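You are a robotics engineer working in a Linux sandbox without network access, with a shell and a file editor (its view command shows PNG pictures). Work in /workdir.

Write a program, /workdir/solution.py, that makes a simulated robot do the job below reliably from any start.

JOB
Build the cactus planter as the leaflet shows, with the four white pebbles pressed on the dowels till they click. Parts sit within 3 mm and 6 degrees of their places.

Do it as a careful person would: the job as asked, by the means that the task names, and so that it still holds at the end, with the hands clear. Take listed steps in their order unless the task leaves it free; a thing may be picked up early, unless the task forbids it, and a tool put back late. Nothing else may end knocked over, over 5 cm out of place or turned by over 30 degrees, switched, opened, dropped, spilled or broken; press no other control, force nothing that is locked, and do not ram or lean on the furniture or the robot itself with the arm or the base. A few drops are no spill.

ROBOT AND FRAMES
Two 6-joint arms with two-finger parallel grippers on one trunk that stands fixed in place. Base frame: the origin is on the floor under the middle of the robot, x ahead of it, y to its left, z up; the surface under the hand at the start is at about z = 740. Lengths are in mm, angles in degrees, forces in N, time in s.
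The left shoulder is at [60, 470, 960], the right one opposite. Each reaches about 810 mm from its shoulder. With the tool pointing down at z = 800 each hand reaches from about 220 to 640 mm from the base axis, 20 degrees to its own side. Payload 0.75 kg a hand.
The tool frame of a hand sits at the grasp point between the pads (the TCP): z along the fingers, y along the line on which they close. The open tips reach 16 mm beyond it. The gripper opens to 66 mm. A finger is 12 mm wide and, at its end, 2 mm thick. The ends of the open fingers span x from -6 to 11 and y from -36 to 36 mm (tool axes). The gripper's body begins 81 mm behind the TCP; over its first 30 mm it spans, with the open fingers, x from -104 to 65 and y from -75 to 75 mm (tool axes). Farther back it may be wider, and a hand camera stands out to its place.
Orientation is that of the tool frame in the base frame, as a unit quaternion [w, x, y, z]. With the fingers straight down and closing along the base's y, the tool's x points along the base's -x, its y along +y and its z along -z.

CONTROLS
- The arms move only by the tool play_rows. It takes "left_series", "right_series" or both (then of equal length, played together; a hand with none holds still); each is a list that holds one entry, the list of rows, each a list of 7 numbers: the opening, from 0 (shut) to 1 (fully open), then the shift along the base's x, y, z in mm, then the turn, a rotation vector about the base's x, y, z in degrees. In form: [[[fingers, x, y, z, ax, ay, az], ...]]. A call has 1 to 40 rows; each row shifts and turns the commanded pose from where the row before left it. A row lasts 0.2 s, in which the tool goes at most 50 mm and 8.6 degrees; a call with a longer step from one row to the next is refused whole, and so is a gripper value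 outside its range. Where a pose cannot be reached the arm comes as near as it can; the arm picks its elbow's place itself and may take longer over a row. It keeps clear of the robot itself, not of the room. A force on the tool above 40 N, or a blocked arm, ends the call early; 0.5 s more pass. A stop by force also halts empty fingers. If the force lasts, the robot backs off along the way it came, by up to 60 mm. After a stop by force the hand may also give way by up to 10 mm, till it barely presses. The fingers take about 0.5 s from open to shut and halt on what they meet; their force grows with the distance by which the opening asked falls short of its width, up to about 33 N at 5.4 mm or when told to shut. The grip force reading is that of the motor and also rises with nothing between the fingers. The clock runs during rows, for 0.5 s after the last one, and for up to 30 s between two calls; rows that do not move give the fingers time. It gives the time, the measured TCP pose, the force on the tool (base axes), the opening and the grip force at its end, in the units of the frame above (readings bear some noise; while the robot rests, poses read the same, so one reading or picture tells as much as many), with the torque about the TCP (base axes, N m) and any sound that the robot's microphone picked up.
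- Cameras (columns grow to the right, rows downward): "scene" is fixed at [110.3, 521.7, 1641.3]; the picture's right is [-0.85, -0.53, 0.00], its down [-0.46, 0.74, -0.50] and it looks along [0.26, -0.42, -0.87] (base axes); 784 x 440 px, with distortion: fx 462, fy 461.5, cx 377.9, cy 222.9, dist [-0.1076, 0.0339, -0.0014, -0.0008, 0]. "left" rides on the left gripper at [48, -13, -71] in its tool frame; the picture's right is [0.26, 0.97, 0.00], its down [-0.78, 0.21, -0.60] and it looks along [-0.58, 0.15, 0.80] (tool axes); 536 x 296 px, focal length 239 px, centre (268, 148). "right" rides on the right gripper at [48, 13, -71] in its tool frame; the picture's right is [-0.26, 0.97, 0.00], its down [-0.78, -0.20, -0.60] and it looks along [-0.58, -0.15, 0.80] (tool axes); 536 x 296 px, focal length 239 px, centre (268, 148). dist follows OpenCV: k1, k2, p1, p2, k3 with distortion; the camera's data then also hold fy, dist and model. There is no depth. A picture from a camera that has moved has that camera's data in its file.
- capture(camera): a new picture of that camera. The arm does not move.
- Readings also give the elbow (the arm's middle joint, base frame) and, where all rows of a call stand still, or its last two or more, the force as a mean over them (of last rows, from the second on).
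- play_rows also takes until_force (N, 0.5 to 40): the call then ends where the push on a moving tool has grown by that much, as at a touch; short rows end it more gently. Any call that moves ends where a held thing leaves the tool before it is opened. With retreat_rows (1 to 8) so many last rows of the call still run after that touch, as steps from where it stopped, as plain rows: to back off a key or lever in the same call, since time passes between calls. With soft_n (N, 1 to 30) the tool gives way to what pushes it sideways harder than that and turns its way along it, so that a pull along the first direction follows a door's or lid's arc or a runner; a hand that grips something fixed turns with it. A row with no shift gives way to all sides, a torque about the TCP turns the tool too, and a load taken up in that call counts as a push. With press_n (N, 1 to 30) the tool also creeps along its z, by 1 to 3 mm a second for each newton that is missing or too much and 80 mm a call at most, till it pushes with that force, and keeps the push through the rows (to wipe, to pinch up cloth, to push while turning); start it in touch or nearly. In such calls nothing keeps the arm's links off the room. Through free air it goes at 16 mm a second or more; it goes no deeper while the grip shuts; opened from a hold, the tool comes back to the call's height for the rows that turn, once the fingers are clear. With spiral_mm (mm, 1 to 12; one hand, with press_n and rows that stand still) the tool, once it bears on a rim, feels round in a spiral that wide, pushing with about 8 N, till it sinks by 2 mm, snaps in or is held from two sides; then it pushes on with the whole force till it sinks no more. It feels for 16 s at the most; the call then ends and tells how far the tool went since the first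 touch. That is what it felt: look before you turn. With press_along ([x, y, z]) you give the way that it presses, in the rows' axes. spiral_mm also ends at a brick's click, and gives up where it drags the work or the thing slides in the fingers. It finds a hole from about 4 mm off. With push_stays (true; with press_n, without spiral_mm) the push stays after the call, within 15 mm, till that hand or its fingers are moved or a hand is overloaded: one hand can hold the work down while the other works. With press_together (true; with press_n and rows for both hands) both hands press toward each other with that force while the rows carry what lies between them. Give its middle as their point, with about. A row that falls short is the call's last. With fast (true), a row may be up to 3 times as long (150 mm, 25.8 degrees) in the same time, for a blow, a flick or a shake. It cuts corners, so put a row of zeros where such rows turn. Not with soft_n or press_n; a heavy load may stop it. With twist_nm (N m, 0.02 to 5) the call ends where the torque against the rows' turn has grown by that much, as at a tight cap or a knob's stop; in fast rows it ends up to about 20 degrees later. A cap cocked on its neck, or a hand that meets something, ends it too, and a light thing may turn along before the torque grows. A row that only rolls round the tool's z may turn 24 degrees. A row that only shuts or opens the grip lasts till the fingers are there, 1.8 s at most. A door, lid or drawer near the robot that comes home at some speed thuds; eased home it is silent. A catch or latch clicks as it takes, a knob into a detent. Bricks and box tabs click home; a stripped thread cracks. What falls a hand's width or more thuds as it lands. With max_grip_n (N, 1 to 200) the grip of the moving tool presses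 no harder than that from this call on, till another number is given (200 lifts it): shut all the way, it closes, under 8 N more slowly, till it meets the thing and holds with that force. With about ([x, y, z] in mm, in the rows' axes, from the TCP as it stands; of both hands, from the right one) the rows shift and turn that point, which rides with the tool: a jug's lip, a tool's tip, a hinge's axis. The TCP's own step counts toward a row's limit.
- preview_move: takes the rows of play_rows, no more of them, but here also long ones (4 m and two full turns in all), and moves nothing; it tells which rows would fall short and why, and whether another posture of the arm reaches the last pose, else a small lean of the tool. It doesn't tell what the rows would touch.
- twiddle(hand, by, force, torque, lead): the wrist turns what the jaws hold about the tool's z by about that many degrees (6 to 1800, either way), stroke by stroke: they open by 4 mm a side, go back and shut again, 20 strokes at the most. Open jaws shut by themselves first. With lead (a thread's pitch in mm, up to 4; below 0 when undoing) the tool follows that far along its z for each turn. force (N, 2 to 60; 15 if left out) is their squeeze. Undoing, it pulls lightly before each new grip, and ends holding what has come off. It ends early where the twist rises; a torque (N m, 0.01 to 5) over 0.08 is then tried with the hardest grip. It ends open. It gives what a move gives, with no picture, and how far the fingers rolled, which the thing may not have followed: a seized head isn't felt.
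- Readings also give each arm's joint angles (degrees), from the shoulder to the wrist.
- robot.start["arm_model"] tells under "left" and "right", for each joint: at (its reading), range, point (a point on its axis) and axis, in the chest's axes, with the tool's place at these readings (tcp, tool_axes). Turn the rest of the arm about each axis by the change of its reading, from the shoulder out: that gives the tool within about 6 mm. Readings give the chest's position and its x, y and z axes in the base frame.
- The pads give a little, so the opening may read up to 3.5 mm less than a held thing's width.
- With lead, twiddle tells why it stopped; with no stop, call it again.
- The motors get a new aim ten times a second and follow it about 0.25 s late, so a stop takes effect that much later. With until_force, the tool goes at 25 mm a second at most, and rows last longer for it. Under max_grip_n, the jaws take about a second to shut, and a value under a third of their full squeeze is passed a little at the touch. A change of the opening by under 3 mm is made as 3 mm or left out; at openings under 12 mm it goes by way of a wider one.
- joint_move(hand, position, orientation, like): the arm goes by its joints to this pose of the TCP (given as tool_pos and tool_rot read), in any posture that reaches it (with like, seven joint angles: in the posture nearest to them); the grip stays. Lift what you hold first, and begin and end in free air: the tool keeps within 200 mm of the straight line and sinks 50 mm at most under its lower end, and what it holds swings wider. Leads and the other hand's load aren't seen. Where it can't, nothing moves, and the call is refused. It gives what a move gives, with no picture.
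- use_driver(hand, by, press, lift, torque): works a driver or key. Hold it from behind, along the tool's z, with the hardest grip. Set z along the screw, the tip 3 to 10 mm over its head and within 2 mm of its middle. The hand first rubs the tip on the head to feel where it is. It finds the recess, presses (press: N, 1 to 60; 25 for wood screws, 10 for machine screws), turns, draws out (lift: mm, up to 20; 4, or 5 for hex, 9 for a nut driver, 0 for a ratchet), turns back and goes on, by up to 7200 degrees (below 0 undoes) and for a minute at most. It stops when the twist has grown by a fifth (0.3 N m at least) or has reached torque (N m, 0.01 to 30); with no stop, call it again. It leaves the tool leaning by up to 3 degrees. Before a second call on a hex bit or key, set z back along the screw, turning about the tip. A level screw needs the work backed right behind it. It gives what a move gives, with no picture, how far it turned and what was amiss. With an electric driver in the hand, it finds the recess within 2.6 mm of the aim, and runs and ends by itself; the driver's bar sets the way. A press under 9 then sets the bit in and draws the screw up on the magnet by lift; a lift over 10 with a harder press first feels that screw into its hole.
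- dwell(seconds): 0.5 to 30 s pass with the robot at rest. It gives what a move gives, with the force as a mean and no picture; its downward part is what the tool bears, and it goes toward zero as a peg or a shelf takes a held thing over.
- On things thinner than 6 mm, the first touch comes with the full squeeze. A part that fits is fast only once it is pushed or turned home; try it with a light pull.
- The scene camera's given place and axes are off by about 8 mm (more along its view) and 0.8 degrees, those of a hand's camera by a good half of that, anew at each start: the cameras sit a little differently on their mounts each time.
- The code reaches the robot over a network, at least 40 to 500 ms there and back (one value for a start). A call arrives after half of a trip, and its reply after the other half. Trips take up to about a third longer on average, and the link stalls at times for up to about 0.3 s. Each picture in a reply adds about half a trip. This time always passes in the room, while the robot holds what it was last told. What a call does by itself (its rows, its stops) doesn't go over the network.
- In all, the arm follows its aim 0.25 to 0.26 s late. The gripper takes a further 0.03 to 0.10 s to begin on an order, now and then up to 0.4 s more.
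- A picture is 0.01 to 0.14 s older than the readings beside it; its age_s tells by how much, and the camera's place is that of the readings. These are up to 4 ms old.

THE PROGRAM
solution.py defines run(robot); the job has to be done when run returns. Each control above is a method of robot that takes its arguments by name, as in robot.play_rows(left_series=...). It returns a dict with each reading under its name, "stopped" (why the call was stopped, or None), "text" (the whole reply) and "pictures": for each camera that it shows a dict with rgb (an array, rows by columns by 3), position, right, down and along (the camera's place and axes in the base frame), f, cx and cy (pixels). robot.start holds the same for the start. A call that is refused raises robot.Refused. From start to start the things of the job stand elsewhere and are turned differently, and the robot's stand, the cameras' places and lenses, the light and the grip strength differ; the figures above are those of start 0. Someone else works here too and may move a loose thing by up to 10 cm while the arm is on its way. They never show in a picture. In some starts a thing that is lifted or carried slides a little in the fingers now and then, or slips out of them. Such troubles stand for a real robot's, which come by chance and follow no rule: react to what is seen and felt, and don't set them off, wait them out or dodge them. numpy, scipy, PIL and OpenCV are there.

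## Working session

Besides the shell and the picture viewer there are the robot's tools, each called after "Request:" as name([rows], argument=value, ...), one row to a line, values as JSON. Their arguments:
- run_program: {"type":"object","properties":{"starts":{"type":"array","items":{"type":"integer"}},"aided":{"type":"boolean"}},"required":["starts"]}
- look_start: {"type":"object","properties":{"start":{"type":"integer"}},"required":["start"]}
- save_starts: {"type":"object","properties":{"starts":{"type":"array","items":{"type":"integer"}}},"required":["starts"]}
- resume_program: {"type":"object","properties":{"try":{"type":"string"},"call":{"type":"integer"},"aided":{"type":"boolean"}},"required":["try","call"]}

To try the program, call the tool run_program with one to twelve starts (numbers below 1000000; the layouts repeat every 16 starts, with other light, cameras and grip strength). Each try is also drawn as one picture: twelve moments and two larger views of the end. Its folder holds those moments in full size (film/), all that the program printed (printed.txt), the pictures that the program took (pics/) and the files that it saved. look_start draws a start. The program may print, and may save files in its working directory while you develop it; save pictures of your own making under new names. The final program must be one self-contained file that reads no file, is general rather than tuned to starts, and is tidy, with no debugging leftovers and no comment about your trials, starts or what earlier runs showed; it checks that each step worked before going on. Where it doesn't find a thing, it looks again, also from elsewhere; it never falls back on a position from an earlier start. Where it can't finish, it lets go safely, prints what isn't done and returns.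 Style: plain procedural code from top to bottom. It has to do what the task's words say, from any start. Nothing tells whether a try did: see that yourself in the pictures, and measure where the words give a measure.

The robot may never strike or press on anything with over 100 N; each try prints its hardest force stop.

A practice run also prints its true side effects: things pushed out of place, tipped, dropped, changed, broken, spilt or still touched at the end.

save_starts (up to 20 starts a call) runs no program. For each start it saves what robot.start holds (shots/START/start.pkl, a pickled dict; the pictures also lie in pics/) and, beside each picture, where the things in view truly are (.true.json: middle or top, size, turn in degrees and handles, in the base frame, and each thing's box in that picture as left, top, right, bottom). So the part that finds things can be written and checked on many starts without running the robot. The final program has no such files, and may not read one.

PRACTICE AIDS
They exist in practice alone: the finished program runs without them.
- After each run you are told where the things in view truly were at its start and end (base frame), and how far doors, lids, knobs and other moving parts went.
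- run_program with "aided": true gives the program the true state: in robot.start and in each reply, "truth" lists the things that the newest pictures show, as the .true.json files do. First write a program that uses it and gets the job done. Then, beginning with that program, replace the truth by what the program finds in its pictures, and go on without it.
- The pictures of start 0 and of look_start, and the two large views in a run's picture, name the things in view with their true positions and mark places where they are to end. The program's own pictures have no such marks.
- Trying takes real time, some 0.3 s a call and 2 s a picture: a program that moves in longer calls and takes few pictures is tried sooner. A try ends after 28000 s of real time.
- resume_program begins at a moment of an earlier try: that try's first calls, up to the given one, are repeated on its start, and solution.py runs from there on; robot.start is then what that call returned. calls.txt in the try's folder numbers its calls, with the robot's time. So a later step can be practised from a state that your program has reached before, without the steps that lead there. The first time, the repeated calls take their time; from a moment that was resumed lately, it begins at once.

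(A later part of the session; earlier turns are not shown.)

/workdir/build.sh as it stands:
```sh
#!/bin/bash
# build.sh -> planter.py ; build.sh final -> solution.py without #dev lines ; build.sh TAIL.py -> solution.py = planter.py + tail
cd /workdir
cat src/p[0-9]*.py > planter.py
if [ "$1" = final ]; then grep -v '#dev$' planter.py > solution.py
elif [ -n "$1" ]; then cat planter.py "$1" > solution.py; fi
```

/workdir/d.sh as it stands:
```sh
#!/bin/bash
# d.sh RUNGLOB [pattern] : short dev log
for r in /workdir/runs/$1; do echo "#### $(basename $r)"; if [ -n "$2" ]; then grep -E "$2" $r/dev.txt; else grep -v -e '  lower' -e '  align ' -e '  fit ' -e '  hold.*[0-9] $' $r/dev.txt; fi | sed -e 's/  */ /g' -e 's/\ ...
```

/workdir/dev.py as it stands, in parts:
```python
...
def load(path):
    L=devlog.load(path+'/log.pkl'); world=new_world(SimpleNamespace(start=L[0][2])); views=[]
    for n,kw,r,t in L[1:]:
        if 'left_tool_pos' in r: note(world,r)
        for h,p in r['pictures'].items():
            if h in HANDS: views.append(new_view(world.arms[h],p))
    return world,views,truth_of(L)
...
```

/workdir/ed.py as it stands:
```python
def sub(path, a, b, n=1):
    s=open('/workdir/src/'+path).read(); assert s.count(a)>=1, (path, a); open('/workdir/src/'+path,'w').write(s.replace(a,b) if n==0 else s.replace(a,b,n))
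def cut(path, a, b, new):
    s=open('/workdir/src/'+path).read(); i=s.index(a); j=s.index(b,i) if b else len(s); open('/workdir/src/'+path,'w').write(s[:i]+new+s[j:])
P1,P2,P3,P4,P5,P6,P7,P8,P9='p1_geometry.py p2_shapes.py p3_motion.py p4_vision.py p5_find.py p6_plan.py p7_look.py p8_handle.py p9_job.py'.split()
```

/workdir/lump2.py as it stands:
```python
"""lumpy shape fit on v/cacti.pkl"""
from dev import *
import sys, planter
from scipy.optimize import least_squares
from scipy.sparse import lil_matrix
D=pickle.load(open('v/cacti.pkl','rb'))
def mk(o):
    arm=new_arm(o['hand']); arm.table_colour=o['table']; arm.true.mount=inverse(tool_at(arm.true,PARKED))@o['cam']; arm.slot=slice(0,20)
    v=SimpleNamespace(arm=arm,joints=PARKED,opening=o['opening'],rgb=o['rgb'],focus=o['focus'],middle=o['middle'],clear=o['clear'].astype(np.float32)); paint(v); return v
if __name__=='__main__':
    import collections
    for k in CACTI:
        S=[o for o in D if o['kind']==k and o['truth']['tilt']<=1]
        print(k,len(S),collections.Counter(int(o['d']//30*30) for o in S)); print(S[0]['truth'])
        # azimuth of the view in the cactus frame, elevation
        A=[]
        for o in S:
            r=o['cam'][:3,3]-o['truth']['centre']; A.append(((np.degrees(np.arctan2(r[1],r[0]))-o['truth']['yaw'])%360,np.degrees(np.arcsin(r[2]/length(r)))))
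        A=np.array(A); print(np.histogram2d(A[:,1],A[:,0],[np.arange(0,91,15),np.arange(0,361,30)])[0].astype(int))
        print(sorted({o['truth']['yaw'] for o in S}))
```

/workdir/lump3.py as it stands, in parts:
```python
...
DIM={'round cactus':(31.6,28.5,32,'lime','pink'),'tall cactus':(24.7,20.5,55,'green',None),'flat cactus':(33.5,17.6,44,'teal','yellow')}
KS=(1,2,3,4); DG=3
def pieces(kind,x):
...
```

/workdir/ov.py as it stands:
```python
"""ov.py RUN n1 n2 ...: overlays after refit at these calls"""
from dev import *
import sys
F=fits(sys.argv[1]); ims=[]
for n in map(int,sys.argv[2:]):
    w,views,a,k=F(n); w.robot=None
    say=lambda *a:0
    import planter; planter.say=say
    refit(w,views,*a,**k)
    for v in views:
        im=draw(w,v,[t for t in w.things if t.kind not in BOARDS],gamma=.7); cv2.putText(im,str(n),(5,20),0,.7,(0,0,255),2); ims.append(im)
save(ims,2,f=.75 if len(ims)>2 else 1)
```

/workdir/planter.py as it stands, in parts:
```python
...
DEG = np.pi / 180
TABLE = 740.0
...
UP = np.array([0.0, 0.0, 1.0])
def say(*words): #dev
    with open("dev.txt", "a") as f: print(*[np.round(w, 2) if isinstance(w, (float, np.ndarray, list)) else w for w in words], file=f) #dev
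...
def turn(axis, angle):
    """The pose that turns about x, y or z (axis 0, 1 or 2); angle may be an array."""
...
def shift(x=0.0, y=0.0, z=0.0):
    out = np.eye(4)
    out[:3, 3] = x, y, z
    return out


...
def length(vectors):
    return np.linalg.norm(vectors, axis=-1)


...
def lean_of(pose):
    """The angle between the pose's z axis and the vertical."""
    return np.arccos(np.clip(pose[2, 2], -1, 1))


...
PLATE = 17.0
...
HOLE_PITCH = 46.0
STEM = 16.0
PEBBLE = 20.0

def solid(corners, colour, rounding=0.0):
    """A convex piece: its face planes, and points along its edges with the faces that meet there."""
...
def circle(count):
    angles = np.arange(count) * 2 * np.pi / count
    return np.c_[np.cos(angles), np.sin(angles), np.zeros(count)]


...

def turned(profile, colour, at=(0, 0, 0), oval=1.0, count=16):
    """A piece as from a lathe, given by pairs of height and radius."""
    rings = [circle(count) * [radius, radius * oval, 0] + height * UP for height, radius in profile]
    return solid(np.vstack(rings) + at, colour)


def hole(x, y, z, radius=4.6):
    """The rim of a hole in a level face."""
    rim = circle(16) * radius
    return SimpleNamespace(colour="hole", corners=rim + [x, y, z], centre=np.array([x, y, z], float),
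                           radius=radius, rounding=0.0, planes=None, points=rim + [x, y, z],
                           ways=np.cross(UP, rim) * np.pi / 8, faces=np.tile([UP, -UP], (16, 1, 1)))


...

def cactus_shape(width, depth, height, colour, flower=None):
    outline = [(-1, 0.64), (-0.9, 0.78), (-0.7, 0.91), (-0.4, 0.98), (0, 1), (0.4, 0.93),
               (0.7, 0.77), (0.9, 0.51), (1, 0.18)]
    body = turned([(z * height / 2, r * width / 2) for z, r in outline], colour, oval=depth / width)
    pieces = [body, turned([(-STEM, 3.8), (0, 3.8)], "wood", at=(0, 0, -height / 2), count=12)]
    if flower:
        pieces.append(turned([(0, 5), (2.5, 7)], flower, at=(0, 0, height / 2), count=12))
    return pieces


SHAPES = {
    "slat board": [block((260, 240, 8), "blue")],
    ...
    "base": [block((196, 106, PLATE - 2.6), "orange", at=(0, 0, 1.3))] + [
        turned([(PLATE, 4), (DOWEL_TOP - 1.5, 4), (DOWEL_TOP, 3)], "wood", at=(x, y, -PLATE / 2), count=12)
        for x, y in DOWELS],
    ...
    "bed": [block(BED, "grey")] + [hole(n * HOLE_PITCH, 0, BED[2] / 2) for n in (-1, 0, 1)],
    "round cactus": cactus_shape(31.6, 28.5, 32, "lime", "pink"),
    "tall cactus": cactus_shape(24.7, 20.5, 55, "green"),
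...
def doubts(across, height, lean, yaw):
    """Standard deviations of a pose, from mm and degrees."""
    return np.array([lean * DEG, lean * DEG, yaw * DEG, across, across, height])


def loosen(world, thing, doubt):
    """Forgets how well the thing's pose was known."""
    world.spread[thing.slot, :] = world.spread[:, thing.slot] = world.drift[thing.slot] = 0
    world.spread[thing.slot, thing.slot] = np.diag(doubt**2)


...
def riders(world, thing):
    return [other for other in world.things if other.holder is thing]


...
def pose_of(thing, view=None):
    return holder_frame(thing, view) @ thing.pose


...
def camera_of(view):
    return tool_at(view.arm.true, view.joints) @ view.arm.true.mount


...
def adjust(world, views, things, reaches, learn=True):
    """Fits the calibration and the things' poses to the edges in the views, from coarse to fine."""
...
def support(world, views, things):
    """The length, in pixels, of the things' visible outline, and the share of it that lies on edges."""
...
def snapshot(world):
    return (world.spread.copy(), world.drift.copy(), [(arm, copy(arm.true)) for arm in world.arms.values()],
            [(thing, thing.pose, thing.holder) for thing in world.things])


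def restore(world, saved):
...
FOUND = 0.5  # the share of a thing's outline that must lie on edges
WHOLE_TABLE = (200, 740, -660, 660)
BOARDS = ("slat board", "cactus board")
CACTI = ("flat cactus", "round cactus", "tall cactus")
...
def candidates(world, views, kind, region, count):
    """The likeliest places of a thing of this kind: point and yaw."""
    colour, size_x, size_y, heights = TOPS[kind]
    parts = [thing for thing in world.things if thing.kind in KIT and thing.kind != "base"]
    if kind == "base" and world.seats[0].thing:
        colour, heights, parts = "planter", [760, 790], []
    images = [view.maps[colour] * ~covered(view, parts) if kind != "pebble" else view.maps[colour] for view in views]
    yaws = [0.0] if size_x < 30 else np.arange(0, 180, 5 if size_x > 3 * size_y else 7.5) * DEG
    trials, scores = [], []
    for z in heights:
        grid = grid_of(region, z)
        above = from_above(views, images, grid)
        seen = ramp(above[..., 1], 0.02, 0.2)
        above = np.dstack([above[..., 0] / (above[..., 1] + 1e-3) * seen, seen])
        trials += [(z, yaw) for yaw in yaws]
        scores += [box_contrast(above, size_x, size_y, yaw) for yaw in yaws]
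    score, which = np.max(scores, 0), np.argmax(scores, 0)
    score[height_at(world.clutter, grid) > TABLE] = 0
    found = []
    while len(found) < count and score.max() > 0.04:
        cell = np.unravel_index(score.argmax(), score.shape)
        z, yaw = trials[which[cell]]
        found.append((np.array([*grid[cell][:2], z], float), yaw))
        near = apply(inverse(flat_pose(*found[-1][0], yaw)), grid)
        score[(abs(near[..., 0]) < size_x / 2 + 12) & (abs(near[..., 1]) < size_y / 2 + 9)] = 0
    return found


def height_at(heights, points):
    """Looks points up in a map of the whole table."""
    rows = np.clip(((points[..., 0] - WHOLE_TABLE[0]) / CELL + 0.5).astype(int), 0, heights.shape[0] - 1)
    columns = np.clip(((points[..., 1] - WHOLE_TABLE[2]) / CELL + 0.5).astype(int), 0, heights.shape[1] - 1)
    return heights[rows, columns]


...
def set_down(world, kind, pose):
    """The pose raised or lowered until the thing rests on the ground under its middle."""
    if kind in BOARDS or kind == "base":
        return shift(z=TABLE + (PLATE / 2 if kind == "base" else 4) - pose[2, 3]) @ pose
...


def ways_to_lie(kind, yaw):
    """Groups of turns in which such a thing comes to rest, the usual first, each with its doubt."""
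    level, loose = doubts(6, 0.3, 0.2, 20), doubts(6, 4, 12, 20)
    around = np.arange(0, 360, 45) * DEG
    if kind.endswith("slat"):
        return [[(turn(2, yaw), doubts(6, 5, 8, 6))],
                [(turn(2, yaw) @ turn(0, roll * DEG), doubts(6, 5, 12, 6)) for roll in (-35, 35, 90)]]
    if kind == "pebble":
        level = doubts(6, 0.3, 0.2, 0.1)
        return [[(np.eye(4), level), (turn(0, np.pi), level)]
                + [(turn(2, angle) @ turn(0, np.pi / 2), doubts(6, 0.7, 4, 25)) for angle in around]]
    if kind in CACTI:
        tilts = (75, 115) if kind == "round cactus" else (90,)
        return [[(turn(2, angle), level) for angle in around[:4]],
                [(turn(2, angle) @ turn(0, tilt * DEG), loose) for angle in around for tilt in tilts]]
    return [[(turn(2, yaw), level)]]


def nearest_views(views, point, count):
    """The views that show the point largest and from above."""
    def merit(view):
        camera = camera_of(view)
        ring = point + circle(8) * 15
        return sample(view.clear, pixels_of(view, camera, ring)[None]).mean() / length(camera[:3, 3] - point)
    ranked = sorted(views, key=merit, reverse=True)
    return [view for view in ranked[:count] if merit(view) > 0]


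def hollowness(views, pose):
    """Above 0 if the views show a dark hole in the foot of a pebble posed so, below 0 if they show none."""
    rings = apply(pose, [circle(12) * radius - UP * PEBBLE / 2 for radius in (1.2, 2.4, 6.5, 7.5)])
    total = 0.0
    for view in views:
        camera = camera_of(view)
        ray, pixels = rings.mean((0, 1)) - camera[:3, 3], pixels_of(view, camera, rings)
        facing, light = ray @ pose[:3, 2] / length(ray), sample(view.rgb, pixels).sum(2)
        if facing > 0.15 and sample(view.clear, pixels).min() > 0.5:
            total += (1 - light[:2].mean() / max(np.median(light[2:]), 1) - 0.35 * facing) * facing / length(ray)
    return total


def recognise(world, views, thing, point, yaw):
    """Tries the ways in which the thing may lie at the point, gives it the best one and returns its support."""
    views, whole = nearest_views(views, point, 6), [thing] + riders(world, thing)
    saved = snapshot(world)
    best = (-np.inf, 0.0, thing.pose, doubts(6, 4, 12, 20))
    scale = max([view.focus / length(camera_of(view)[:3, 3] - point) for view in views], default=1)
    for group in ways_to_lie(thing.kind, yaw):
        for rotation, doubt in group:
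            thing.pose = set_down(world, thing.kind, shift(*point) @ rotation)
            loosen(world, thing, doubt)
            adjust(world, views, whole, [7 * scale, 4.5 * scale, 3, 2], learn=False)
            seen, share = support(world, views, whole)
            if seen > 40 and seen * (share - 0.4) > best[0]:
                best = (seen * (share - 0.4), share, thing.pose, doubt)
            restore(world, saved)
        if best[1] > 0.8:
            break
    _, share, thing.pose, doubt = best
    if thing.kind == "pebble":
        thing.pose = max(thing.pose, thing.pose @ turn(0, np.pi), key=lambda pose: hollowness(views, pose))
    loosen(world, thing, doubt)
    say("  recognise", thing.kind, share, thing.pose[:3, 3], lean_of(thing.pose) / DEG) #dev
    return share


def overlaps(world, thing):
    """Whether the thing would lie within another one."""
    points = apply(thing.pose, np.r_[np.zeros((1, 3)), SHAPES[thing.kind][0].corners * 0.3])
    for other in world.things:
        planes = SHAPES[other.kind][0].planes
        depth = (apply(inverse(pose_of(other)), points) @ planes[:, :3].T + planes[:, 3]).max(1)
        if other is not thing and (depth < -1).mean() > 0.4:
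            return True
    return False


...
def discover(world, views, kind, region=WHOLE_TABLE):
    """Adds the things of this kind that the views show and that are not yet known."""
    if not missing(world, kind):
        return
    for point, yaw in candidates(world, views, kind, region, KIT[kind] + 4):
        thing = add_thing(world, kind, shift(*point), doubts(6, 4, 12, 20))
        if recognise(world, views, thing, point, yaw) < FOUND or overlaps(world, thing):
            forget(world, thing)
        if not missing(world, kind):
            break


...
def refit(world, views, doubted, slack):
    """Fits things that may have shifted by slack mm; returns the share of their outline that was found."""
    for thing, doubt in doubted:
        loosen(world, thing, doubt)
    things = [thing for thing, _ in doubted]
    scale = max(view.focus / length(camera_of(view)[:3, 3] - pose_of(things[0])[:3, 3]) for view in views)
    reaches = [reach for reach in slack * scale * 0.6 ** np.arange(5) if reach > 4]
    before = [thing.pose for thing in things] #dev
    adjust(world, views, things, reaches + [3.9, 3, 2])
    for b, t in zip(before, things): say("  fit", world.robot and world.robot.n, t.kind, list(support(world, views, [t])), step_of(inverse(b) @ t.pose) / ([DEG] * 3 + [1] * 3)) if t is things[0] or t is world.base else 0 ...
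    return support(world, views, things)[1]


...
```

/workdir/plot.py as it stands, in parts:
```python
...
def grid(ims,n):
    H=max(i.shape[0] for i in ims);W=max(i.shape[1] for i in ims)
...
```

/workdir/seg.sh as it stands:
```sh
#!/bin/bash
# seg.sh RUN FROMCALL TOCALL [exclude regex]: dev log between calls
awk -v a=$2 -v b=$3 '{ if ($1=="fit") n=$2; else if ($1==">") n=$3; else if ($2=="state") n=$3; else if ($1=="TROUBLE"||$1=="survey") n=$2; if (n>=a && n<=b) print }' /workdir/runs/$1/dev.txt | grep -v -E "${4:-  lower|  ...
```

View /workdir/v/a.png

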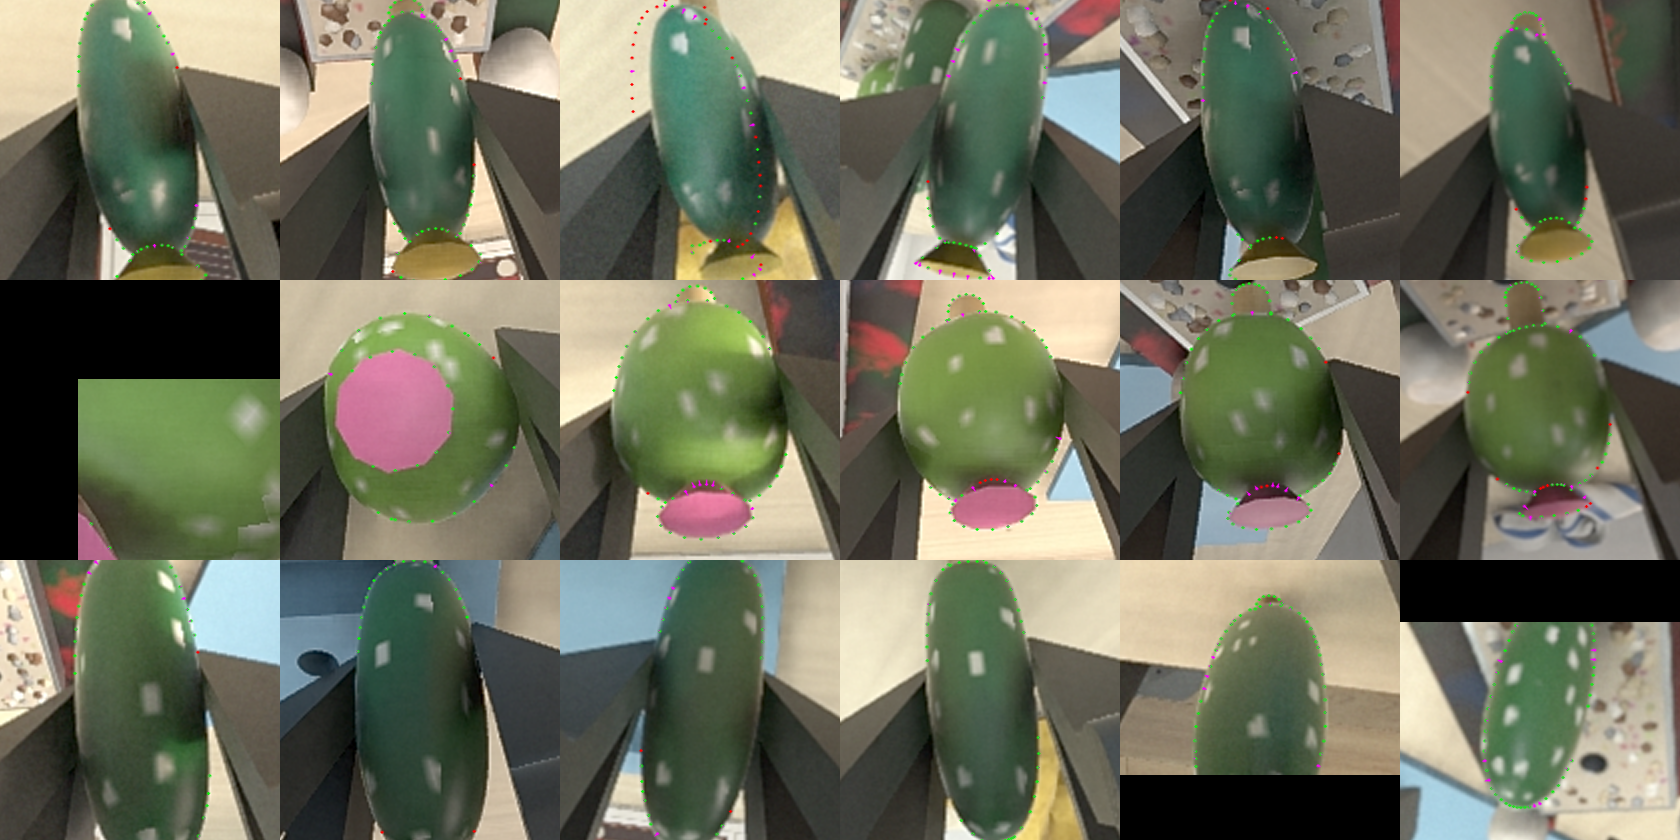

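```bash
cd /workdir; sed -i 's/^KS=(1,2,3,4); DG=3/KS=(1,3); DG=1/; s/^U=np.array.*/U=np.array([-1,-.9,-.7,-.4,0,.4,.7,.9,1]); R0=np.array([.71,.83,.93,.98,1,.94,.79,.56,.3])/' lump3.py; python lump3.py | grep -v -E 'mad 0.[2-9]'
```

```text
flat cactus 111 of 134 mad 0.182 share 0.85
flat cactus 111 of 134 mad 0.156 share 0.87
flat cactus 111 of 134 mad 0.148 share 0.87
[0.75 0.85 0.94 0.99 1.   0.94 0.79 0.59 0.37]
[[ 3.   1.2  2.1 -1.4]]
[-2.65  1.03  3.96  0.56 -2.25  2.82  2.19  6.99 -0.01 -0.04]
[33.64 17.67 62.19]
round cactus 117 of 127 mad 0.177 share 0.89
round cactus 116 of 127 mad 0.169 share 0.90
round cactus 118 of 127 mad 0.160 share 0.91
[0.75 0.86 0.94 0.99 1.01 0.94 0.78 0.52 0.28]
[[-2.3 -1.4 -1.6 -3.1]]
[-1.87  0.72  4.01  0.65 -1.82  2.38  2.28  7.01  0.04 -0.04]
[31.95 28.82 50.28]
tall cactus 90 of 132 mad 0.190 share 0.73
tall cactus 89 of 132 mad 0.183 share 0.73
[0.74 0.84 0.94 0.99 1.01 0.95 0.8  0.59 0.36]
[[ 1.7  1.9  3.  -0.4]]
[-0.61  0.49  3.96  0.21 -1.5   3.    2.5   7.    0.    0.  ]
[24.88 20.65 70.39]
```

```bash
cd /workdir; ls runs/025_start66 | grep -v state_ | head -20; ls runs/025_start66/film | head -20; for k in 'long slat' 'short slat' pebble bed cactus; do echo $k; cat runs/025*/dev.txt | grep -B1 '  hold' | grep -A1 "fit .* $k" | grep hold | awk '{print $2,$3,$4}' | python -c "
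import sys,numpy as np
A=np.loadtxt(sys.stdin); print(len(A),np.percentile(A,[2,10,30,50,90],axis=0).round(2).T.tolist())" 2>/dev/null; done; cat runs/025*/dev.txt | grep -B1 '  hold' | grep -A1 "fit .* cactus" | grep -c hold
```

```text
calls.txt
dev.txt
film
film.png
log.pkl
opts.json
pics
printed.txt
solution.py
00_0s.png
01_57s.png
02_114s.png
03_203s.png
04_327s.png
05_508s.png
06_832s.png
07_1026s.png
08_1272s.png
09_1567s.png
10_1937s.png
11_2371s.png
long slat
152 [[165.01, 373.99, 408.37, 435.85, 501.24], [0.58, 0.81, 0.93, 0.97, 1.0], [0.82, 0.89, 0.95, 0.98, 1.0]]
short slat
130 [[300.62, 353.67, 394.82, 446.54, 507.88], [0.72, 0.8, 0.89, 0.92, 0.98], [0.81, 0.86, 0.91, 0.94, 0.99]]
pebble
146 [[96.33, 111.77, 116.64, 127.52, 148.64], [0.31, 0.66, 0.81, 0.85, 0.92], [0.51, 0.73, 0.84, 0.9, 0.96]]
bed
102 [[549.14, 554.57, 568.78, 579.08, 729.11], [0.28, 0.38, 0.54, 0.61, 0.98], [0.39, 0.42, 0.58, 0.62, 0.99]]
cactus
139 [[185.65, 216.93, 264.52, 292.17, 320.16], [0.08, 0.49, 0.67, 0.72, 0.88], [0.09, 0.6, 0.73, 0.78, 0.92]]
139
```

```bash
cd /workdir; ./build.sh; ./seg.sh 025_start69 775 815 | grep fit; python ov.py 025_start69 $(./seg.sh 025_start69 780 815 | grep 'fit .* bed' | awk '{print $2}' | uniq | sed -n '1p;2p;4p;5p')
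```

```text
 fit 776 bed [557.72 0.94] [-0. -0.01 -0.08 0.09 -0.29 -0.01]
 fit 778 bed [651.22 0.95] [-0.02 -0.03 -0.08 0.1 -0.08 -0.04]
 fit 783 bed [665.1 0.97] [-0.41 -0.16 0.17 0.08 -0.25 -0.4]
 fit 785 bed [662.66 0.99] [-0.05 -0.17 0.11 0.25 -0.14 -0.37]
 fit 789 bed [654.82 0.95] [0.18 -0.13 0.09 0.1 0.08 -0.27]
 fit 789 base [55.16 1.] [0. -0. -0.06 0.08 -0.01 0.]
 fit 792 bed [654.93 0.97] [-0.04 -0.17 0.04 0.14 0.02 -0.28]
 fit 810 bed [655.27 0.97] [-0.06 -0.02 0.09 0.02 -0.06 -0.16]
 fit 813 pebble [116.82 0.89] [0. -0. -0. -0.07 0.41 0.05]
 fit 813 base [0. 0.] [-0.01 -0.01 -0.12 -0.61 0.53 0.04]
```

View /workdir/v/a.png

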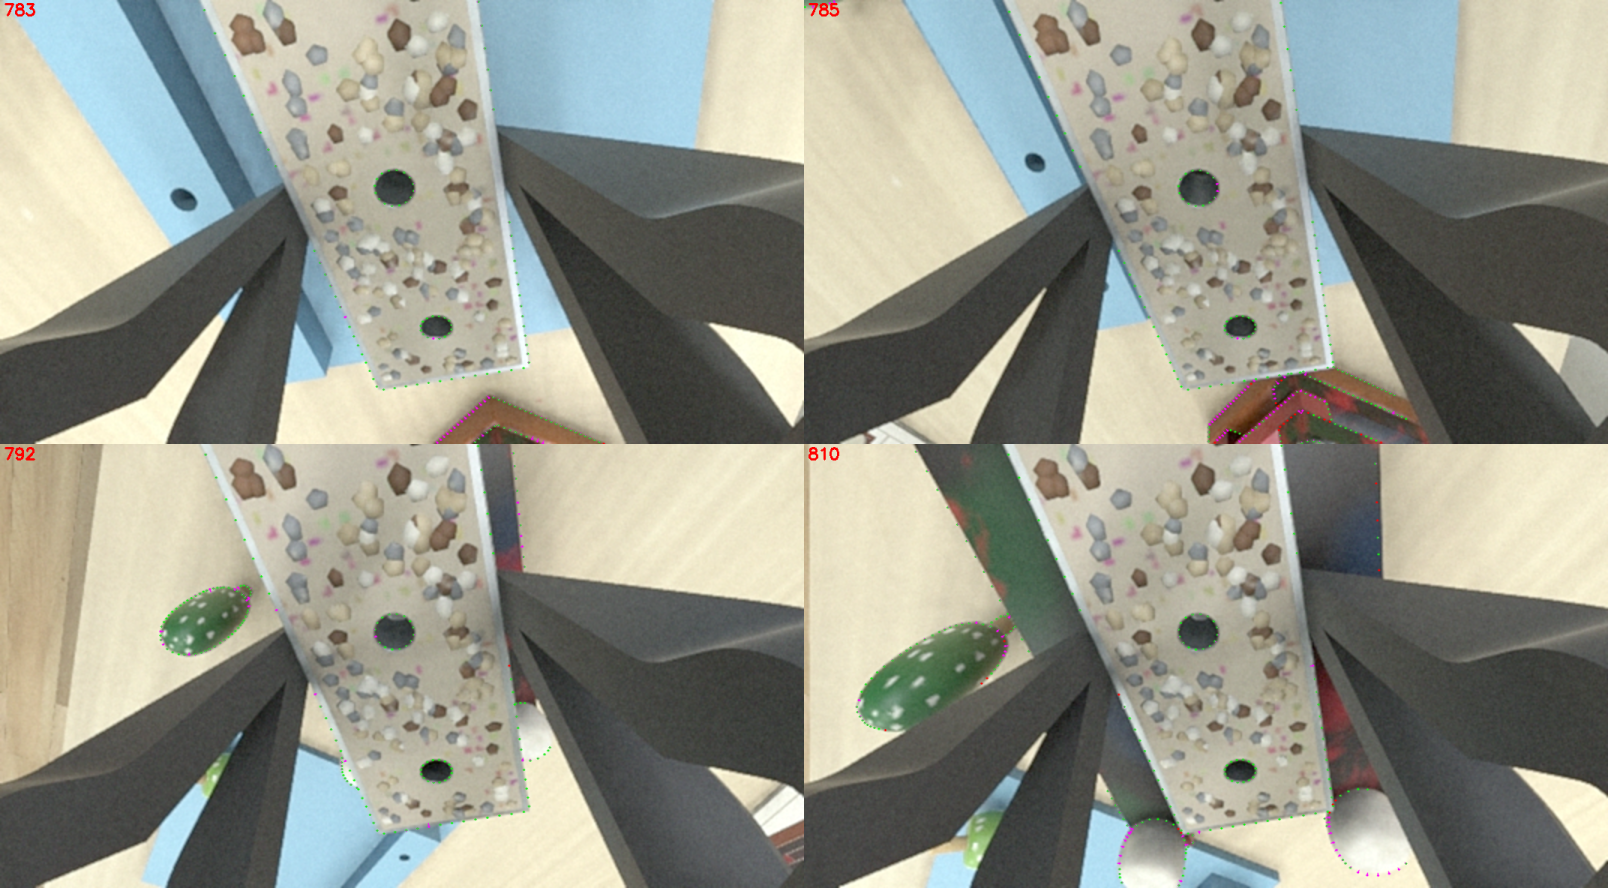

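```bash
cd /workdir; ./d.sh '025_start64' 'take .*cactus|move part|TROUBLE|recognise .*tall|survey|site' | tail -22; ./d.sh '025_start69' 'take .*cactus|move part|TROUBLE|recognise .*round|survey|site| grip 2[3-9]' | tail -32; python - <<'E'
from dev import *
for run in ('025_start64','025_start69'):
    L=devlog.load(f'runs/{run}/log.pkl'); last=None
    for n,(name,kw,r,t) in enumerate(L):
        for t in r.get('truth',[]):
            if t['name'].startswith('tall' if '64' in run else 'round') or t['name']=='planter base':
                k=t['name'][:5]; c=np.array(t['centre']); last=last or {}
                if k not in last or length(last[k]-c)>8: last[k]=c; print(run[-2:],n,k,c,t['yaw'],t['tilt'])
E
```

```text
#### 025_start64
 recognise tall cactus 0.87 [317.76 -11.35 750.29] 98.46
survey 64 doubted [] missing []
site [425. 15.] -105.75 12.77 stay 39.72 []
take round cactus right cost 0.34
take flat cactus right cost 0.87
 recognise tall cactus 0.87 [318.28 -9.94 750.47] 90.35
move part tall cactus
take tall cactus left cost 37.04
take tall cactus left cost 35.53
TROUBLE 775 the tall cactus is out of reach
 recognise tall cactus 0.63 [313.44 -8.27 749.52] 89.24
survey 837 doubted ['long slat'] missing []
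move part long slat
TROUBLE 855 the long slat was not gripped
TROUBLE 872 the left arm stopped: stopped in row 4 (left hand): the force on the tool passed its limit at 47 N (the readings are from after the stop); the commanded pose 
 recognise tall cactus 0.66 [312.65 -7.96 749.33] 81.17
survey 934 doubted [] missing []
move part long slat
TROUBLE 934 the long slat is out of reach
site [410. 0.] -43.07 15.27 stay 101.87 ['pebble']
move part pebble
site [410. 0.] -43.06 13.27 stay 101.87 []
move part short slat
move part short slat
move part short slat
move part short slat
move part short slat
move part short slat
take tall cactus left cost 0.55
take flat cactus right cost 1.02
take flat cactus right cost 1.12
 recognise round cactus 0.68 [393.04 -189.59 760.53] 120.93
take round cactus right cost 8.83
 grip 24.0 of 31.44 tilt 49.0 joints [29.84 62.99 56.56 24.21 105.88 -154.47]
TROUBLE 1077 the round cactus was not gripped
 recognise round cactus 0.73 [392.99 -188.02 761.32] 120.86
survey 1139 doubted [] missing []
 recognise round cactus 0.68 [393.75 -187.08 760.37] 121.29
take round cactus right cost 8.75
TROUBLE 1147 the round cactus is out of reach
 recognise round cactus 0.71 [393.29 -187.92 761.25] 120.18
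survey 1209 doubted [] missing []
 recognise round cactus 0.68 [393.85 -187.04 760.39] 121.18
take round cactus right cost 6.55
 grip 24.0 of 31.01 tilt 49.0 joints [29.6 63.11 56.71 25.39 105.45 -152.75]
TROUBLE 1225 the round cactus was not gripped
 recognise round cactus 0.71 [392.86 -186.45 761.4] 120.77
survey 1287 doubted [] missing []
 recognise round cactus 0.7 [393.58 -185.59 759.99] 121.0
take round cactus right cost 6.31
TROUBLE 1295 the round cactus is out of reach
64 0 plant [510.  32. 774.] 54.0 0
64 0 tall  [304. -15. 752.] 93.0 99
64 74 plant [426.  14. 774.] 75.0 0
69 0 plant [577. -27. 774.] -94.0 0
69 0 round [ 384. -193.  766.] 27.0 119
69 167 plant [413.  -4. 774.] -45.0 0
```

```bash
cd /workdir; ./d.sh '025_start67' 'recognise pebble|move part|TROUBLE|survey|> (gripped|SEATED).*pebble' | head -40; ./d.sh '025_start66' 'state|move part|TROUBLE' | head -40 | tr '\n' ';'; ./d.sh '025_start69' 'state|move part|TROUBLE' | head -24| tr '\n' ';'; cat t8.py t9.py | head -50
```

```text
#### 025_start67
 recognise pebble 0.76 [501.38 28.09 749.86] 0.02
 recognise pebble 0.68 [321.91 -6.63 749.87] 0.01
 recognise pebble 0.72 [376.62 128.54 749.79] 0.01
 recognise pebble 0.74 [349.86 194.7 749.8] 0.01
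survey 64 doubted [] missing []
 recognise pebble 0.79 [376.21 128.62 749.9] 0.03
move part pebble
 > gripped 79 pebble true-mine [0.8 1. -0.1] z 750.0 tilt 1 /0 dyaw -24 
 recognise pebble 0.83 [545.79 369.12 757.92] 0.03
 recognise pebble 0.84 [545.7 369.33 757.96] 0.03
 > gripped 348 pebble true-mine [-1.6 1.6 -0.2] z 758.0 tilt 0 /0 dyaw 72 
 > SEATED 369 pebble true-mine [-0.2 -0.3 2.] z 809.0 tilt 0 /0 dyaw 72 
 recognise pebble 0.77 [321.6 -6.47 749.94] 0.02
 > gripped 398 pebble true-mine [0.5 -1.7 1.4] z 751.0 tilt 0 /0 dyaw 16 
 > SEATED 417 pebble true-mine [-0.9 -0.2 2.] z 809.0 tilt 0 /0 dyaw 20 
 recognise pebble 0.78 [349.11 194.67 749.92] 0.01
 > gripped 445 pebble true-mine [-1.3 0.3 0.1] z 750.0 tilt 0 /0 dyaw 29 
 > SEATED 468 pebble true-mine [-0.5 -0.7 2.] z 809.0 tilt 0 /0 dyaw 33 
 recognise pebble 0.6 [500.48 28.7 751.4] 90.11
move part pebble
TROUBLE 489 the pebble is out of reach
 recognise pebble 0.59 [501.1 27.71 749.94] 0.01
survey 551 doubted [] missing []
 recognise pebble 0.67 [501.25 27.33 750.03] 0.01
 > gripped 567 pebble true-mine [-0.7 1.4 0.4] z 750.0 tilt 3 /0 dyaw 32 
 > SEATED 586 pebble true-mine [0.2 0. 2.] z 809.0 tilt 0 /0 dyaw 31 
TROUBLE 661 the planter is not where it was
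survey 740 doubted [] missing []
survey 1018 doubted [] missing []
#### 025_start66;=== state 64 t 126.1;move part long slat;TROUBLE 97 the base is not where it was;=== state 159 t 327.1;=== state 177 t 385.8;=== state 227 t 478.0;=== state 279 t 571.3;=== state 321 t 639.9;move part short slat;=== state 349 t 696.8;move part short slat;=== state 375 t 741.1;move part short slat;=== state 401 t 792.1;move part short slat;=== state 426 t 840.3;move part short slat;=== state 452 t 887.3;move part short slat;=== state 478 t 936.3;move part short slat;=== state 503 t 982.8;move part short slat;=== state 527 t 1026.4;move part short slat;=== state 553 t 1075.1;move part short slat;=== state 578 t 1116.8;move part short slat;=== state 603 t 1165.3;move part short slat;=== state 629 t 1215.0;move part short slat;=== state 655 t 1261.8;move part short slat;=== state 680 t 1307.9;move part short slat;=== state 705 t 1354.6;=== state 747 t 1433.5;#### 025_start69;=== state 64 t 125.2;move part long slat;move part short slat;move part pebble;=== state 175 t 355.0;=== state 212 t 418.9;=== state 264 t 514.7;=== state 302 t 569.5;move part short slat;=== state 327 t 621.0;move part short slat;=== state 351 t 671.5;move part short slat;=== state 376 t 713.9;move part short slat;=== state 401 t 761.0;move part short slat;=== state 425 t 806.8;move part short slat;=== state 449 t 850.3;=== state 489 t 921.2;=== state 523 t 976.9;=== state 553 t 1024.9;from closeups import *
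import replay, importlib.util, tempfile, sys
# collect (views, pose) at each pebble recognise in a run
def collect(run):
    path='/workdir/runs/'+run; L=devlog.load(path+'/log.pkl'); fake=replay.Fake(L); fake.hi=1e9
    spec=importlib.util.spec_from_file_location('old',path+'/solution.py'); m=importlib.util.module_from_spec(spec); spec.loader.exec_module(m)
    out=[]; real=m.recognise
    def rec(world,views,thing,point,yaw):
        s=real(world,views,thing,point,yaw)
        if thing.kind=='pebble' and s>.5:
            vs=m.nearest_views(views,point,6)
            out.append((world.robot.n,thing.pose.copy(),[(v.rgb,m.camera_of(v),v.focus,v.middle,v.clear>0.5) for v in vs]))
        return s
    m.recognise=rec; devlog.Log.keep=lambda *a:0; devlog.Log.put=lambda s,n,k,r:setattr(s,'last',r); os.chdir(tempfile.mkdtemp()); os.system(f'cp {path}/opts.json .')
    try: m.run(fake)
    except Exception as e: print('ended by',repr(e))
    pickle.dump(out,open(f'/workdir/v/peb_{run}.pkl','wb')); print(len(out))
collect(sys.argv[1])
from dev import *
def darkness(rgb,cam,f,mid,clear,pose):
    v=SimpleNamespace(focus=f,middle=mid); foot=apply(pose,[0,0,-10]); to=cam[:3,3]-foot; cos=-pose[:3,2]@to/length(to)
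    pts=apply(pose,np.array([circle(12)*r+[0,0,-10] for r in (1.2,2.4,6.5,7.5)]))
    px=pixels_of(v,cam,pts); g=sample(rgb,px).astype(float).sum(2); c=sample(clear.astype(np.float32),px).min()
    return cos,c,1-g[:2].mean()/max(np.median(g[2:]),1),f/length(to),px.mean((0,1))
ims=[]
for run in ('024_start42','024_start43'):
  for n,pose,vs in pickle.load(open(f'v/peb_{run}.pkl','rb')):
    out=[]
    for flip in (0,np.pi):
        R=[darkness(*v,pose@turn(0,flip)) for v in vs]
        out.append(' '.join('%.1f:%.2f'%(r[0],r[2]) for r in R if r[0]>.15 and r[1]>.9))
    print(run[-2:],n,'lean %.0f'%(lean_of(pose)/DEG),'foot',out[0],'| top',out[1])
    if 45<lean_of(pose)/DEG<135 and len(vs)==3:
        for v in vs:
            p=pixels_of(SimpleNamespace(focus=v[2],middle=v[3]),v[1],pose[:3,3]); im=cv2.resize(cv2.getRectSubPix(v[0][...,::-1].copy(),(56,56),tuple(p)),None,fx=3,fy=3,interpolation=cv2.INTER_CUBIC)
            q=(pixels_of(SimpleNamespace(focus=v[2],middle=v[3]),v[1],apply(pose,[0,0,-10]))-p+28)*3; cv2.circle(im,tuple(q.astype(int)),2,(0,0,255),-1); cv2.putText(im,str(n),(2,14),0,.5,(0,0,255)); ims.append(im)
save(ims,9)
```

```bash
cd /workdir; cp -r src src_ctx6; cat > e3.py <<'E'
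from ed import *
# ---- shapes
sub(P2,"STEM = 16.0\n","STEM = 16.5\n")
cut(P2,"def turned(","def hole(",'''def turned(profile, colour, at=(0, 0, 0), section=circle(16)):
    """A piece as from a lathe, given by pairs of height and radius."""
    return solid(np.vstack([section * radius + height * UP for height, radius in profile]) + at, colour)


''')
cut(P2,"def cactus_shape(","SHAPES = {",'''def cactus_shape(size, lumps, colour, flower=None):
    """lumps are the first and the third harmonic of its girth, in per cent."""
    profile = np.array([(-1, 0.75), (-0.9, 0.85), (-0.7, 0.94), (-0.4, 0.99), (0, 1), (0.4, 0.94), (0.7, 0.79),
                        (0.9, 0.57), (1, 0.34)]) * [size[2] / 2, 1]
    girth = 1 + np.c_[circle(24)[:, :2], np.tile(circle(8)[:, :2], (3, 1))] @ lumps / 100
    pieces = [turned(profile, colour, section=circle(24) * girth[:, None] * size / 2),
              turned([(-STEM, 3.4), (1 - STEM, 3.95), (0, 3.95)], "wood", at=-UP * size[2] / 2)]
    if flower:
        pieces.append(turned([(0, 2.6), (4.5, 7)], flower, at=UP * size[2] / 2))
    return pieces


''')
sub(P2,'''at=(x, y, -PLATE / 2), count=12)''','''at=(x, y, -PLATE / 2), section=circle(12))''')
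cut(P2,'    "round cactus": cactus','}\nCORNERS','''    "round cactus": cactus_shape((31.8, 28.7, 29.5), (-2.3, -1.4, -1.6, -3.1), "lime", "pink"),
    "tall cactus": cactus_shape((24.9, 20.6, 54), (1.8, 1.8, 2.9, -0.4), "green"),
    "flat cactus": cactus_shape((33.6, 17.6, 40.5), (3.1, 1.2, 2.1, -1.4), "teal", "yellow"),
''')
# ---- finding
cut(P5,"def ways_to_lie(","def nearest_views(",'''def ways_to_lie(kind, yaw):
    """Groups of turns in which such a thing comes to rest, the usual first, each with its doubt."""
    level, loose = doubts(6, 0.3, 0.2, 20), doubts(6, 4, 12, 20)
    around = np.arange(0, 360, 45) * DEG
    if kind.endswith("slat"):
        return [[(turn(2, yaw), doubts(6, 5, 8, 6))],
                [(turn(2, yaw) @ turn(0, roll * DEG), doubts(6, 5, 12, 6)) for roll in (-35, 35, 90)]]
    if kind == "pebble":
        level = doubts(6, 0.3, 0.2, 0.1)
        return [[(np.eye(4), level), (turn(0, np.pi), level)]
                + [(turn(2, angle) @ turn(0, np.pi / 2), doubts(6, 0.7, 4, 25)) for angle in around]]
    if kind in CACTI:
        tilts = (75, 115) if kind == "round cactus" else (90,)
        return [[(turn(2, angle), doubts(6, 0.5, 1, 20)) for angle in around[:3]],
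                [(turn(2, angle) @ turn(0, tilt * DEG), loose) for angle in around for tilt in tilts]]
    return [[(turn(2, yaw), level)]]


def lookalikes(kind):
    """Moves of a thing that leave much of its outline where it was."""
    if kind in CACTI:
        return turn(2, np.arange(0, 360, 45) * DEG)
    return [shift(x) for x in (0, -7, 7, -14, 14)] if kind == "bed" else []


def best_fit(world, views, things, trials, slack):
    """Tries poses of the first thing, each with its doubt and perhaps slack mm off; gives back the best one fitted."""
    saved, fits = snapshot(world), []
    for things[0].pose, doubt in trials:
        loosen(world, things[0], doubt)
        adjust(world, views, things, reaches_for(views, things[0], slack), learn=False)
        seen, share = support(world, views, things)
        fits.append(SimpleNamespace(pose=things[0].pose, doubt=doubt, share=share * (seen > 40), merit=seen * (share - 0.4)))
        restore(world, saved)
    return max(fits, key=lambda fit: fit.merit if fit.share else -np.inf)


def reaches_for(views, thing, slack):
    """How far, in pixels, to search round by round for the edges of a thing that may be slack mm off."""
    scale = max([view.focus / length(camera_of(view)[:3, 3] - pose_of(thing, view)[:3, 3]) for view in views], default=1)
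    return [reach for reach in slack * scale * 0.62 ** np.arange(5) if reach > 4] + [3.9, 3, 2]


''')
cut(P5,"def recognise(","def overlaps(",'''def recognise(world, views, thing, point, yaw):
    """Tries the ways in which the thing may lie at the point, gives it the best one and returns its support."""
    views, whole, fits = nearest_views(views, point, 6), [thing] + riders(world, thing), []
    for group in ways_to_lie(thing.kind, yaw):
        trials = [(set_down(world, thing.kind, shift(*point) @ rotation), doubt) for rotation, doubt in group]
        fits.append(best_fit(world, views, whole, trials, 7))
        if fits[-1].share > 0.75:
            break
    best = max(fits, key=lambda fit: fit.merit if fit.share else -np.inf)
    if len(lookalikes(thing.kind)) and best.share > 0.25:
        best = best_fit(world, views, whole, [(best.pose @ move, best.doubt) for move in lookalikes(thing.kind)], 3)
    thing.pose = best.pose
    if thing.kind == "pebble":
        thing.pose = max(thing.pose, thing.pose @ turn(0, np.pi), key=lambda pose: hollowness(views, pose))
    loosen(world, thing, best.doubt)
    say("  recognise", thing.kind, best.share, thing.pose[:3, 3], lean_of(thing.pose) / DEG) #dev
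    return best.share


''')
sub(P5,"score[height_at(world.clutter, grid) > TABLE] = 0","score[(height_at(world.clutter, grid) > TABLE) | (grid[..., 0] < NEAREST)] = 0")
sub(P5,"BOARDS = (","NEAREST = 240.0  # the table does not come nearer to the robot than this\nBOARDS = (")
sub(P5,"if recognise(world, views, thing, point, yaw) < FOUND or overlaps(world, thing):","if recognise(world, views, thing, point, yaw) < FOUND or overlaps(world, thing) or thing.pose[0, 3] < NEAREST:")
cut(P7,"    scale = max(view.focus","    before = [thing.pose","")
sub(P7,"adjust(world, views, things, reaches + [3.9, 3, 2])","adjust(world, views, things, reaches_for(views, things[0], slack))")
E
python e3.py; ./build.sh; cat ev.sh evalfind.py closeups.py
```

```text
#!/bin/bash
cd /workdir; (python evalfind.py 32 33 34 35 36 37 38 39 > v/e1.txt 2>&1 & python evalfind.py 40 41 42 43 44 45 46 47 > v/e2.txt 2>&1; wait); cat v/e1.txt v/e2.txt
from dev import *
import sys
def compare(world,T,verbose=False):
    """align by rigid 2D fit, then list errors"""
    pairs=[];miss=[]
    for t in T:
        k,p=true_pose(t); C=[th for th in world.things if th.kind==k]
        def centre(th):
            X=apply(pose_of(th),np.array([CORNERS[k].min(0)+CORNERS[k].max(0)])/2)[0]; return X
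        if not C: miss.append(k); continue
        th=min(C,key=lambda th:length(centre(th)[:2]-p[:2,3]))
        if length(centre(th)[:2]-p[:2,3])>30: miss.append(k); continue
        pairs.append((th,t,centre(th),p))
    A=np.array([c[:2] for th,t,c,p in pairs]);B=np.array([p[:2,3] for th,t,c,p in pairs]); a=A-A.mean(0);b=B-B.mean(0)
    ang=np.arctan2((a[:,0]*b[:,1]-a[:,1]*b[:,0]).sum(),(a*b).sum()); E=a@turn(2,ang)[:2,:2].T-b; out=[]
    for (th,t,c,p),e in zip(pairs,E):
        P=pose_of(th); lean=lean_of(P)/DEG; per=360 if th.kind=='cactus board' else 180; dy=((yaw_of(P)+ang)/DEG-t['yaw']+per/2)%per-per/2
        if 'slat' in th.kind: lean=min(lean,180-lean)
        bad=length(e)>1.8 or abs(lean-t['tilt'])>6 or (abs(dy)>5 and not any(k in th.kind for k in('pebble','round','tall'))) or getattr(th,'share',1)<.56
        if bad or verbose: out.append('%s e%.1f lean%.0f/%d yaw%.0f z%.1f sh%.2f sc%.2f'%(th.kind,length(e),lean,t['tilt'],dy,c[2]-t['centre'][2],getattr(th,'share',1),getattr(th,'score',1)))
    return 'rms %.2f off %s'%(np.sqrt((E**2).sum(1).mean()),np.r_[B.mean(0)-A.mean(0),ang/DEG].round(1)),miss,len(world.things)-len(pairs),out
def find_all(world,views):
    t0=time.process_time(); calibrate(world,views); t1=time.process_time()
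    for kind,count in KIT.items():
        if kind=='pebble': map_clutter(world,views)
        if kind!='base': discover(world,views,kind,count)
    adjust(world,views,world.things[3:],[3,2])
    return 'cpu %.0f+%.0f'%(t1-t0,time.process_time()-t1)+str(world.trials)
if __name__=='__main__':
    for s in sys.argv[1:]:
        world,views,T=load(glob.glob(f'runs/00[78]_start{s}')[0]); c=find_all(world,views)
        print(s,c,*compare(world,T),flush=True)
        pickle.dump((world.arms,world.things,world.spread,world.clutter),open(f'v/w{s}.pkl','wb'))
from dev import *
def closeups(run):
    """world after survey, and list of (truth, [views])"""
    w=pickle.load(open(glob.glob(f'runs/{run}/state_*.pkl')[0],'rb')); L=devlog.load(f'runs/{run}/log.pkl'); out={}
    for n,kw,r,t in L[62:]:
        if 'left_tool_pos' in r: note(w,r)
        for h,p in r['pictures'].items():
            v=new_view(w.arms[h],p); mask_fingers(v); paint(v); cam=camera_of(v)
            ts=[t for t in r['truth'] if 'pebble' in t['name'] or 'bed' in t['name']]
            t=min(ts,key=lambda t:length(pixels_of(v,cam,np.array(t['centre']))-[268,76]))
            out.setdefault((t['name'],tuple(t['centre'])),(t,[]))[1].append(v)
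    return w,list(out.values())
def crop(v,c,half=34,z=4,gamma=1):
    p=pixels_of(v,camera_of(v),np.array(c,float))
    im=cv2.getRectSubPix(v.rgb[...,::-1].copy(),(2*half,2*half),tuple(p.astype(float)))
    return cv2.resize((255*(im/255.)**gamma).astype(np.uint8),None,fx=z,fy=z,interpolation=cv2.INTER_CUBIC)
if __name__=='__main__':
    ims=[]
    for s in (58,59,54,48):
        w,C=closeups(f'020_start{s}')
        for t,vs in C:
            if t['name']=='pebble finial' and (t['tilt']>3 or len(ims)%6<3):
                print(s,t)
                for v in (vs+vs+vs)[:3]: ims.append(crop(v,t['centre'],32,4))
    save(ims[:30],6)
```

```bash
cd /workdir; python - <<'E'
from ed import *
sub(P5,"for angle in around[:3]]","for angle in around[:4]]")
s=open('evalfind.py').read()
s=s.replace("if kind!='base': discover(world,views,kind,count)","if kind!='base': discover(world,views,kind)").replace("+str(world.trials)","")
s=s.replace("per=360 if th.kind=='cactus board' else 180","per=360 if 'cactus' in th.kind else 180").replace("not any(k in th.kind for k in('pebble','round','tall'))) or getattr(th,'share',1)<.56","th.kind!='pebble')")
s=s.replace("'%s e%.1f lean%.0f/%d yaw%.0f z%.1f sh%.2f sc%.2f'%(th.kind,length(e),lean,t['tilt'],dy,c[2]-t['centre'][2],getattr(th,'share',1),getattr(th,'score',1))","'%s e%.1f lean%.0f/%d yaw%.0f z%.1f'%(th.kind,length(e),lean,t['tilt'],dy,c[2]-t['centre'][2])")
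s=s.replace("import sys\n","import sys, planter\nplanter.say=lambda *a:0\n")
open('evalfind.py','w').write(s)
E
./build.sh; time ./ev.sh
```

```text
32 cpu 3+11 rms 0.39 off [-2.5 -2.4 -0.1] [] 0 ['pebble e0.1 lean86/0 yaw42 z0.7']
33 cpu 3+11 rms 0.44 off [ 3.7 -1.9 -0. ] [] 0 []
34 cpu 3+11 rms 1.33 off [-6.   0.5  0.4] [] 0 ['long slat e1.8 lean0/0 yaw0 z-0.8', 'short slat e2.0 lean9/9 yaw0 z-0.9', 'tall cactus e0.9 lean1/1 yaw-179 z-0.4', 'pebble e2.2 lean86/0 yaw-49 z0.2']
35 cpu 3+10 rms 0.65 off [-3.6 -2.3 -0.3] [] 0 ['pebble e0.7 lean95/0 yaw-60 z0.0']
36 cpu 3+11 rms 0.60 off [-3.9  0.8  0.3] [] 0 ['pebble e0.7 lean86/0 yaw-14 z0.9']
37 cpu 3+12 rms 1.01 off [-1.1 -2.3 -0.4] [] 0 ['pebble e2.3 lean82/0 yaw71 z0.7']
38 cpu 3+11 rms 1.09 off [-2.3  0.9  0.1] [] 0 ['tall cactus e1.7 lean0/0 yaw-6 z-0.4', 'pebble e1.2 lean91/9 yaw2 z-0.2', 'pebble e0.3 lean80/0 yaw87 z0.1']
39 cpu 4+11 rms 0.85 off [-6.9  3.2  0.1] [] 0 []
40 cpu 3+10 rms 0.99 off [-1.3  3.   0.4] [] 0 ['round cactus e1.6 lean0/0 yaw10 z-0.8', 'pebble e1.1 lean93/0 yaw22 z0.1']
41 cpu 3+11 rms 0.71 off [-5.4 -5.1 -0.6] [] 0 []
42 cpu 3+10 rms 1.22 off [ 1.5 -2.3 -0.2] [] 0 ['round cactus e2.2 lean1/0 yaw2 z-1.2', 'tall cactus e1.3 lean0/0 yaw-8 z-0.6', 'slat board e2.2 lean0/0 yaw-0 z0.1']
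43 cpu 3+10 rms 0.49 off [1.2 0.9 0.1] [] 0 ['pebble e0.4 lean92/0 yaw24 z0.6']
44 cpu 3+10 rms 0.70 off [-6.2  2.7  0.2] [] 0 ['tall cactus e0.5 lean1/0 yaw6 z0.3']
45 cpu 3+10 rms 1.26 off [-2.4 -1.7 -0.5] [] 0 ['long slat e2.0 lean9/10 yaw-0 z-0.6', 'pebble e0.5 lean88/0 yaw85 z-0.3', 'slat board e2.1 lean0/0 yaw-0 z0.1']
46 cpu 3+11 rms 0.69 off [-0.  -0.4 -0.2] [] 0 ['round cactus e1.0 lean1/0 yaw5 z-0.2', 'pebble e0.5 lean91/0 yaw27 z1.1']
47 cpu 3+11 rms 0.82 off [-0.8 -0.8  0. ] [] 0 ['pebble e1.9 lean90/0 yaw-44 z0.6']
real	1m55.079s
user	3m45.396s
sys	0m0.417s
```

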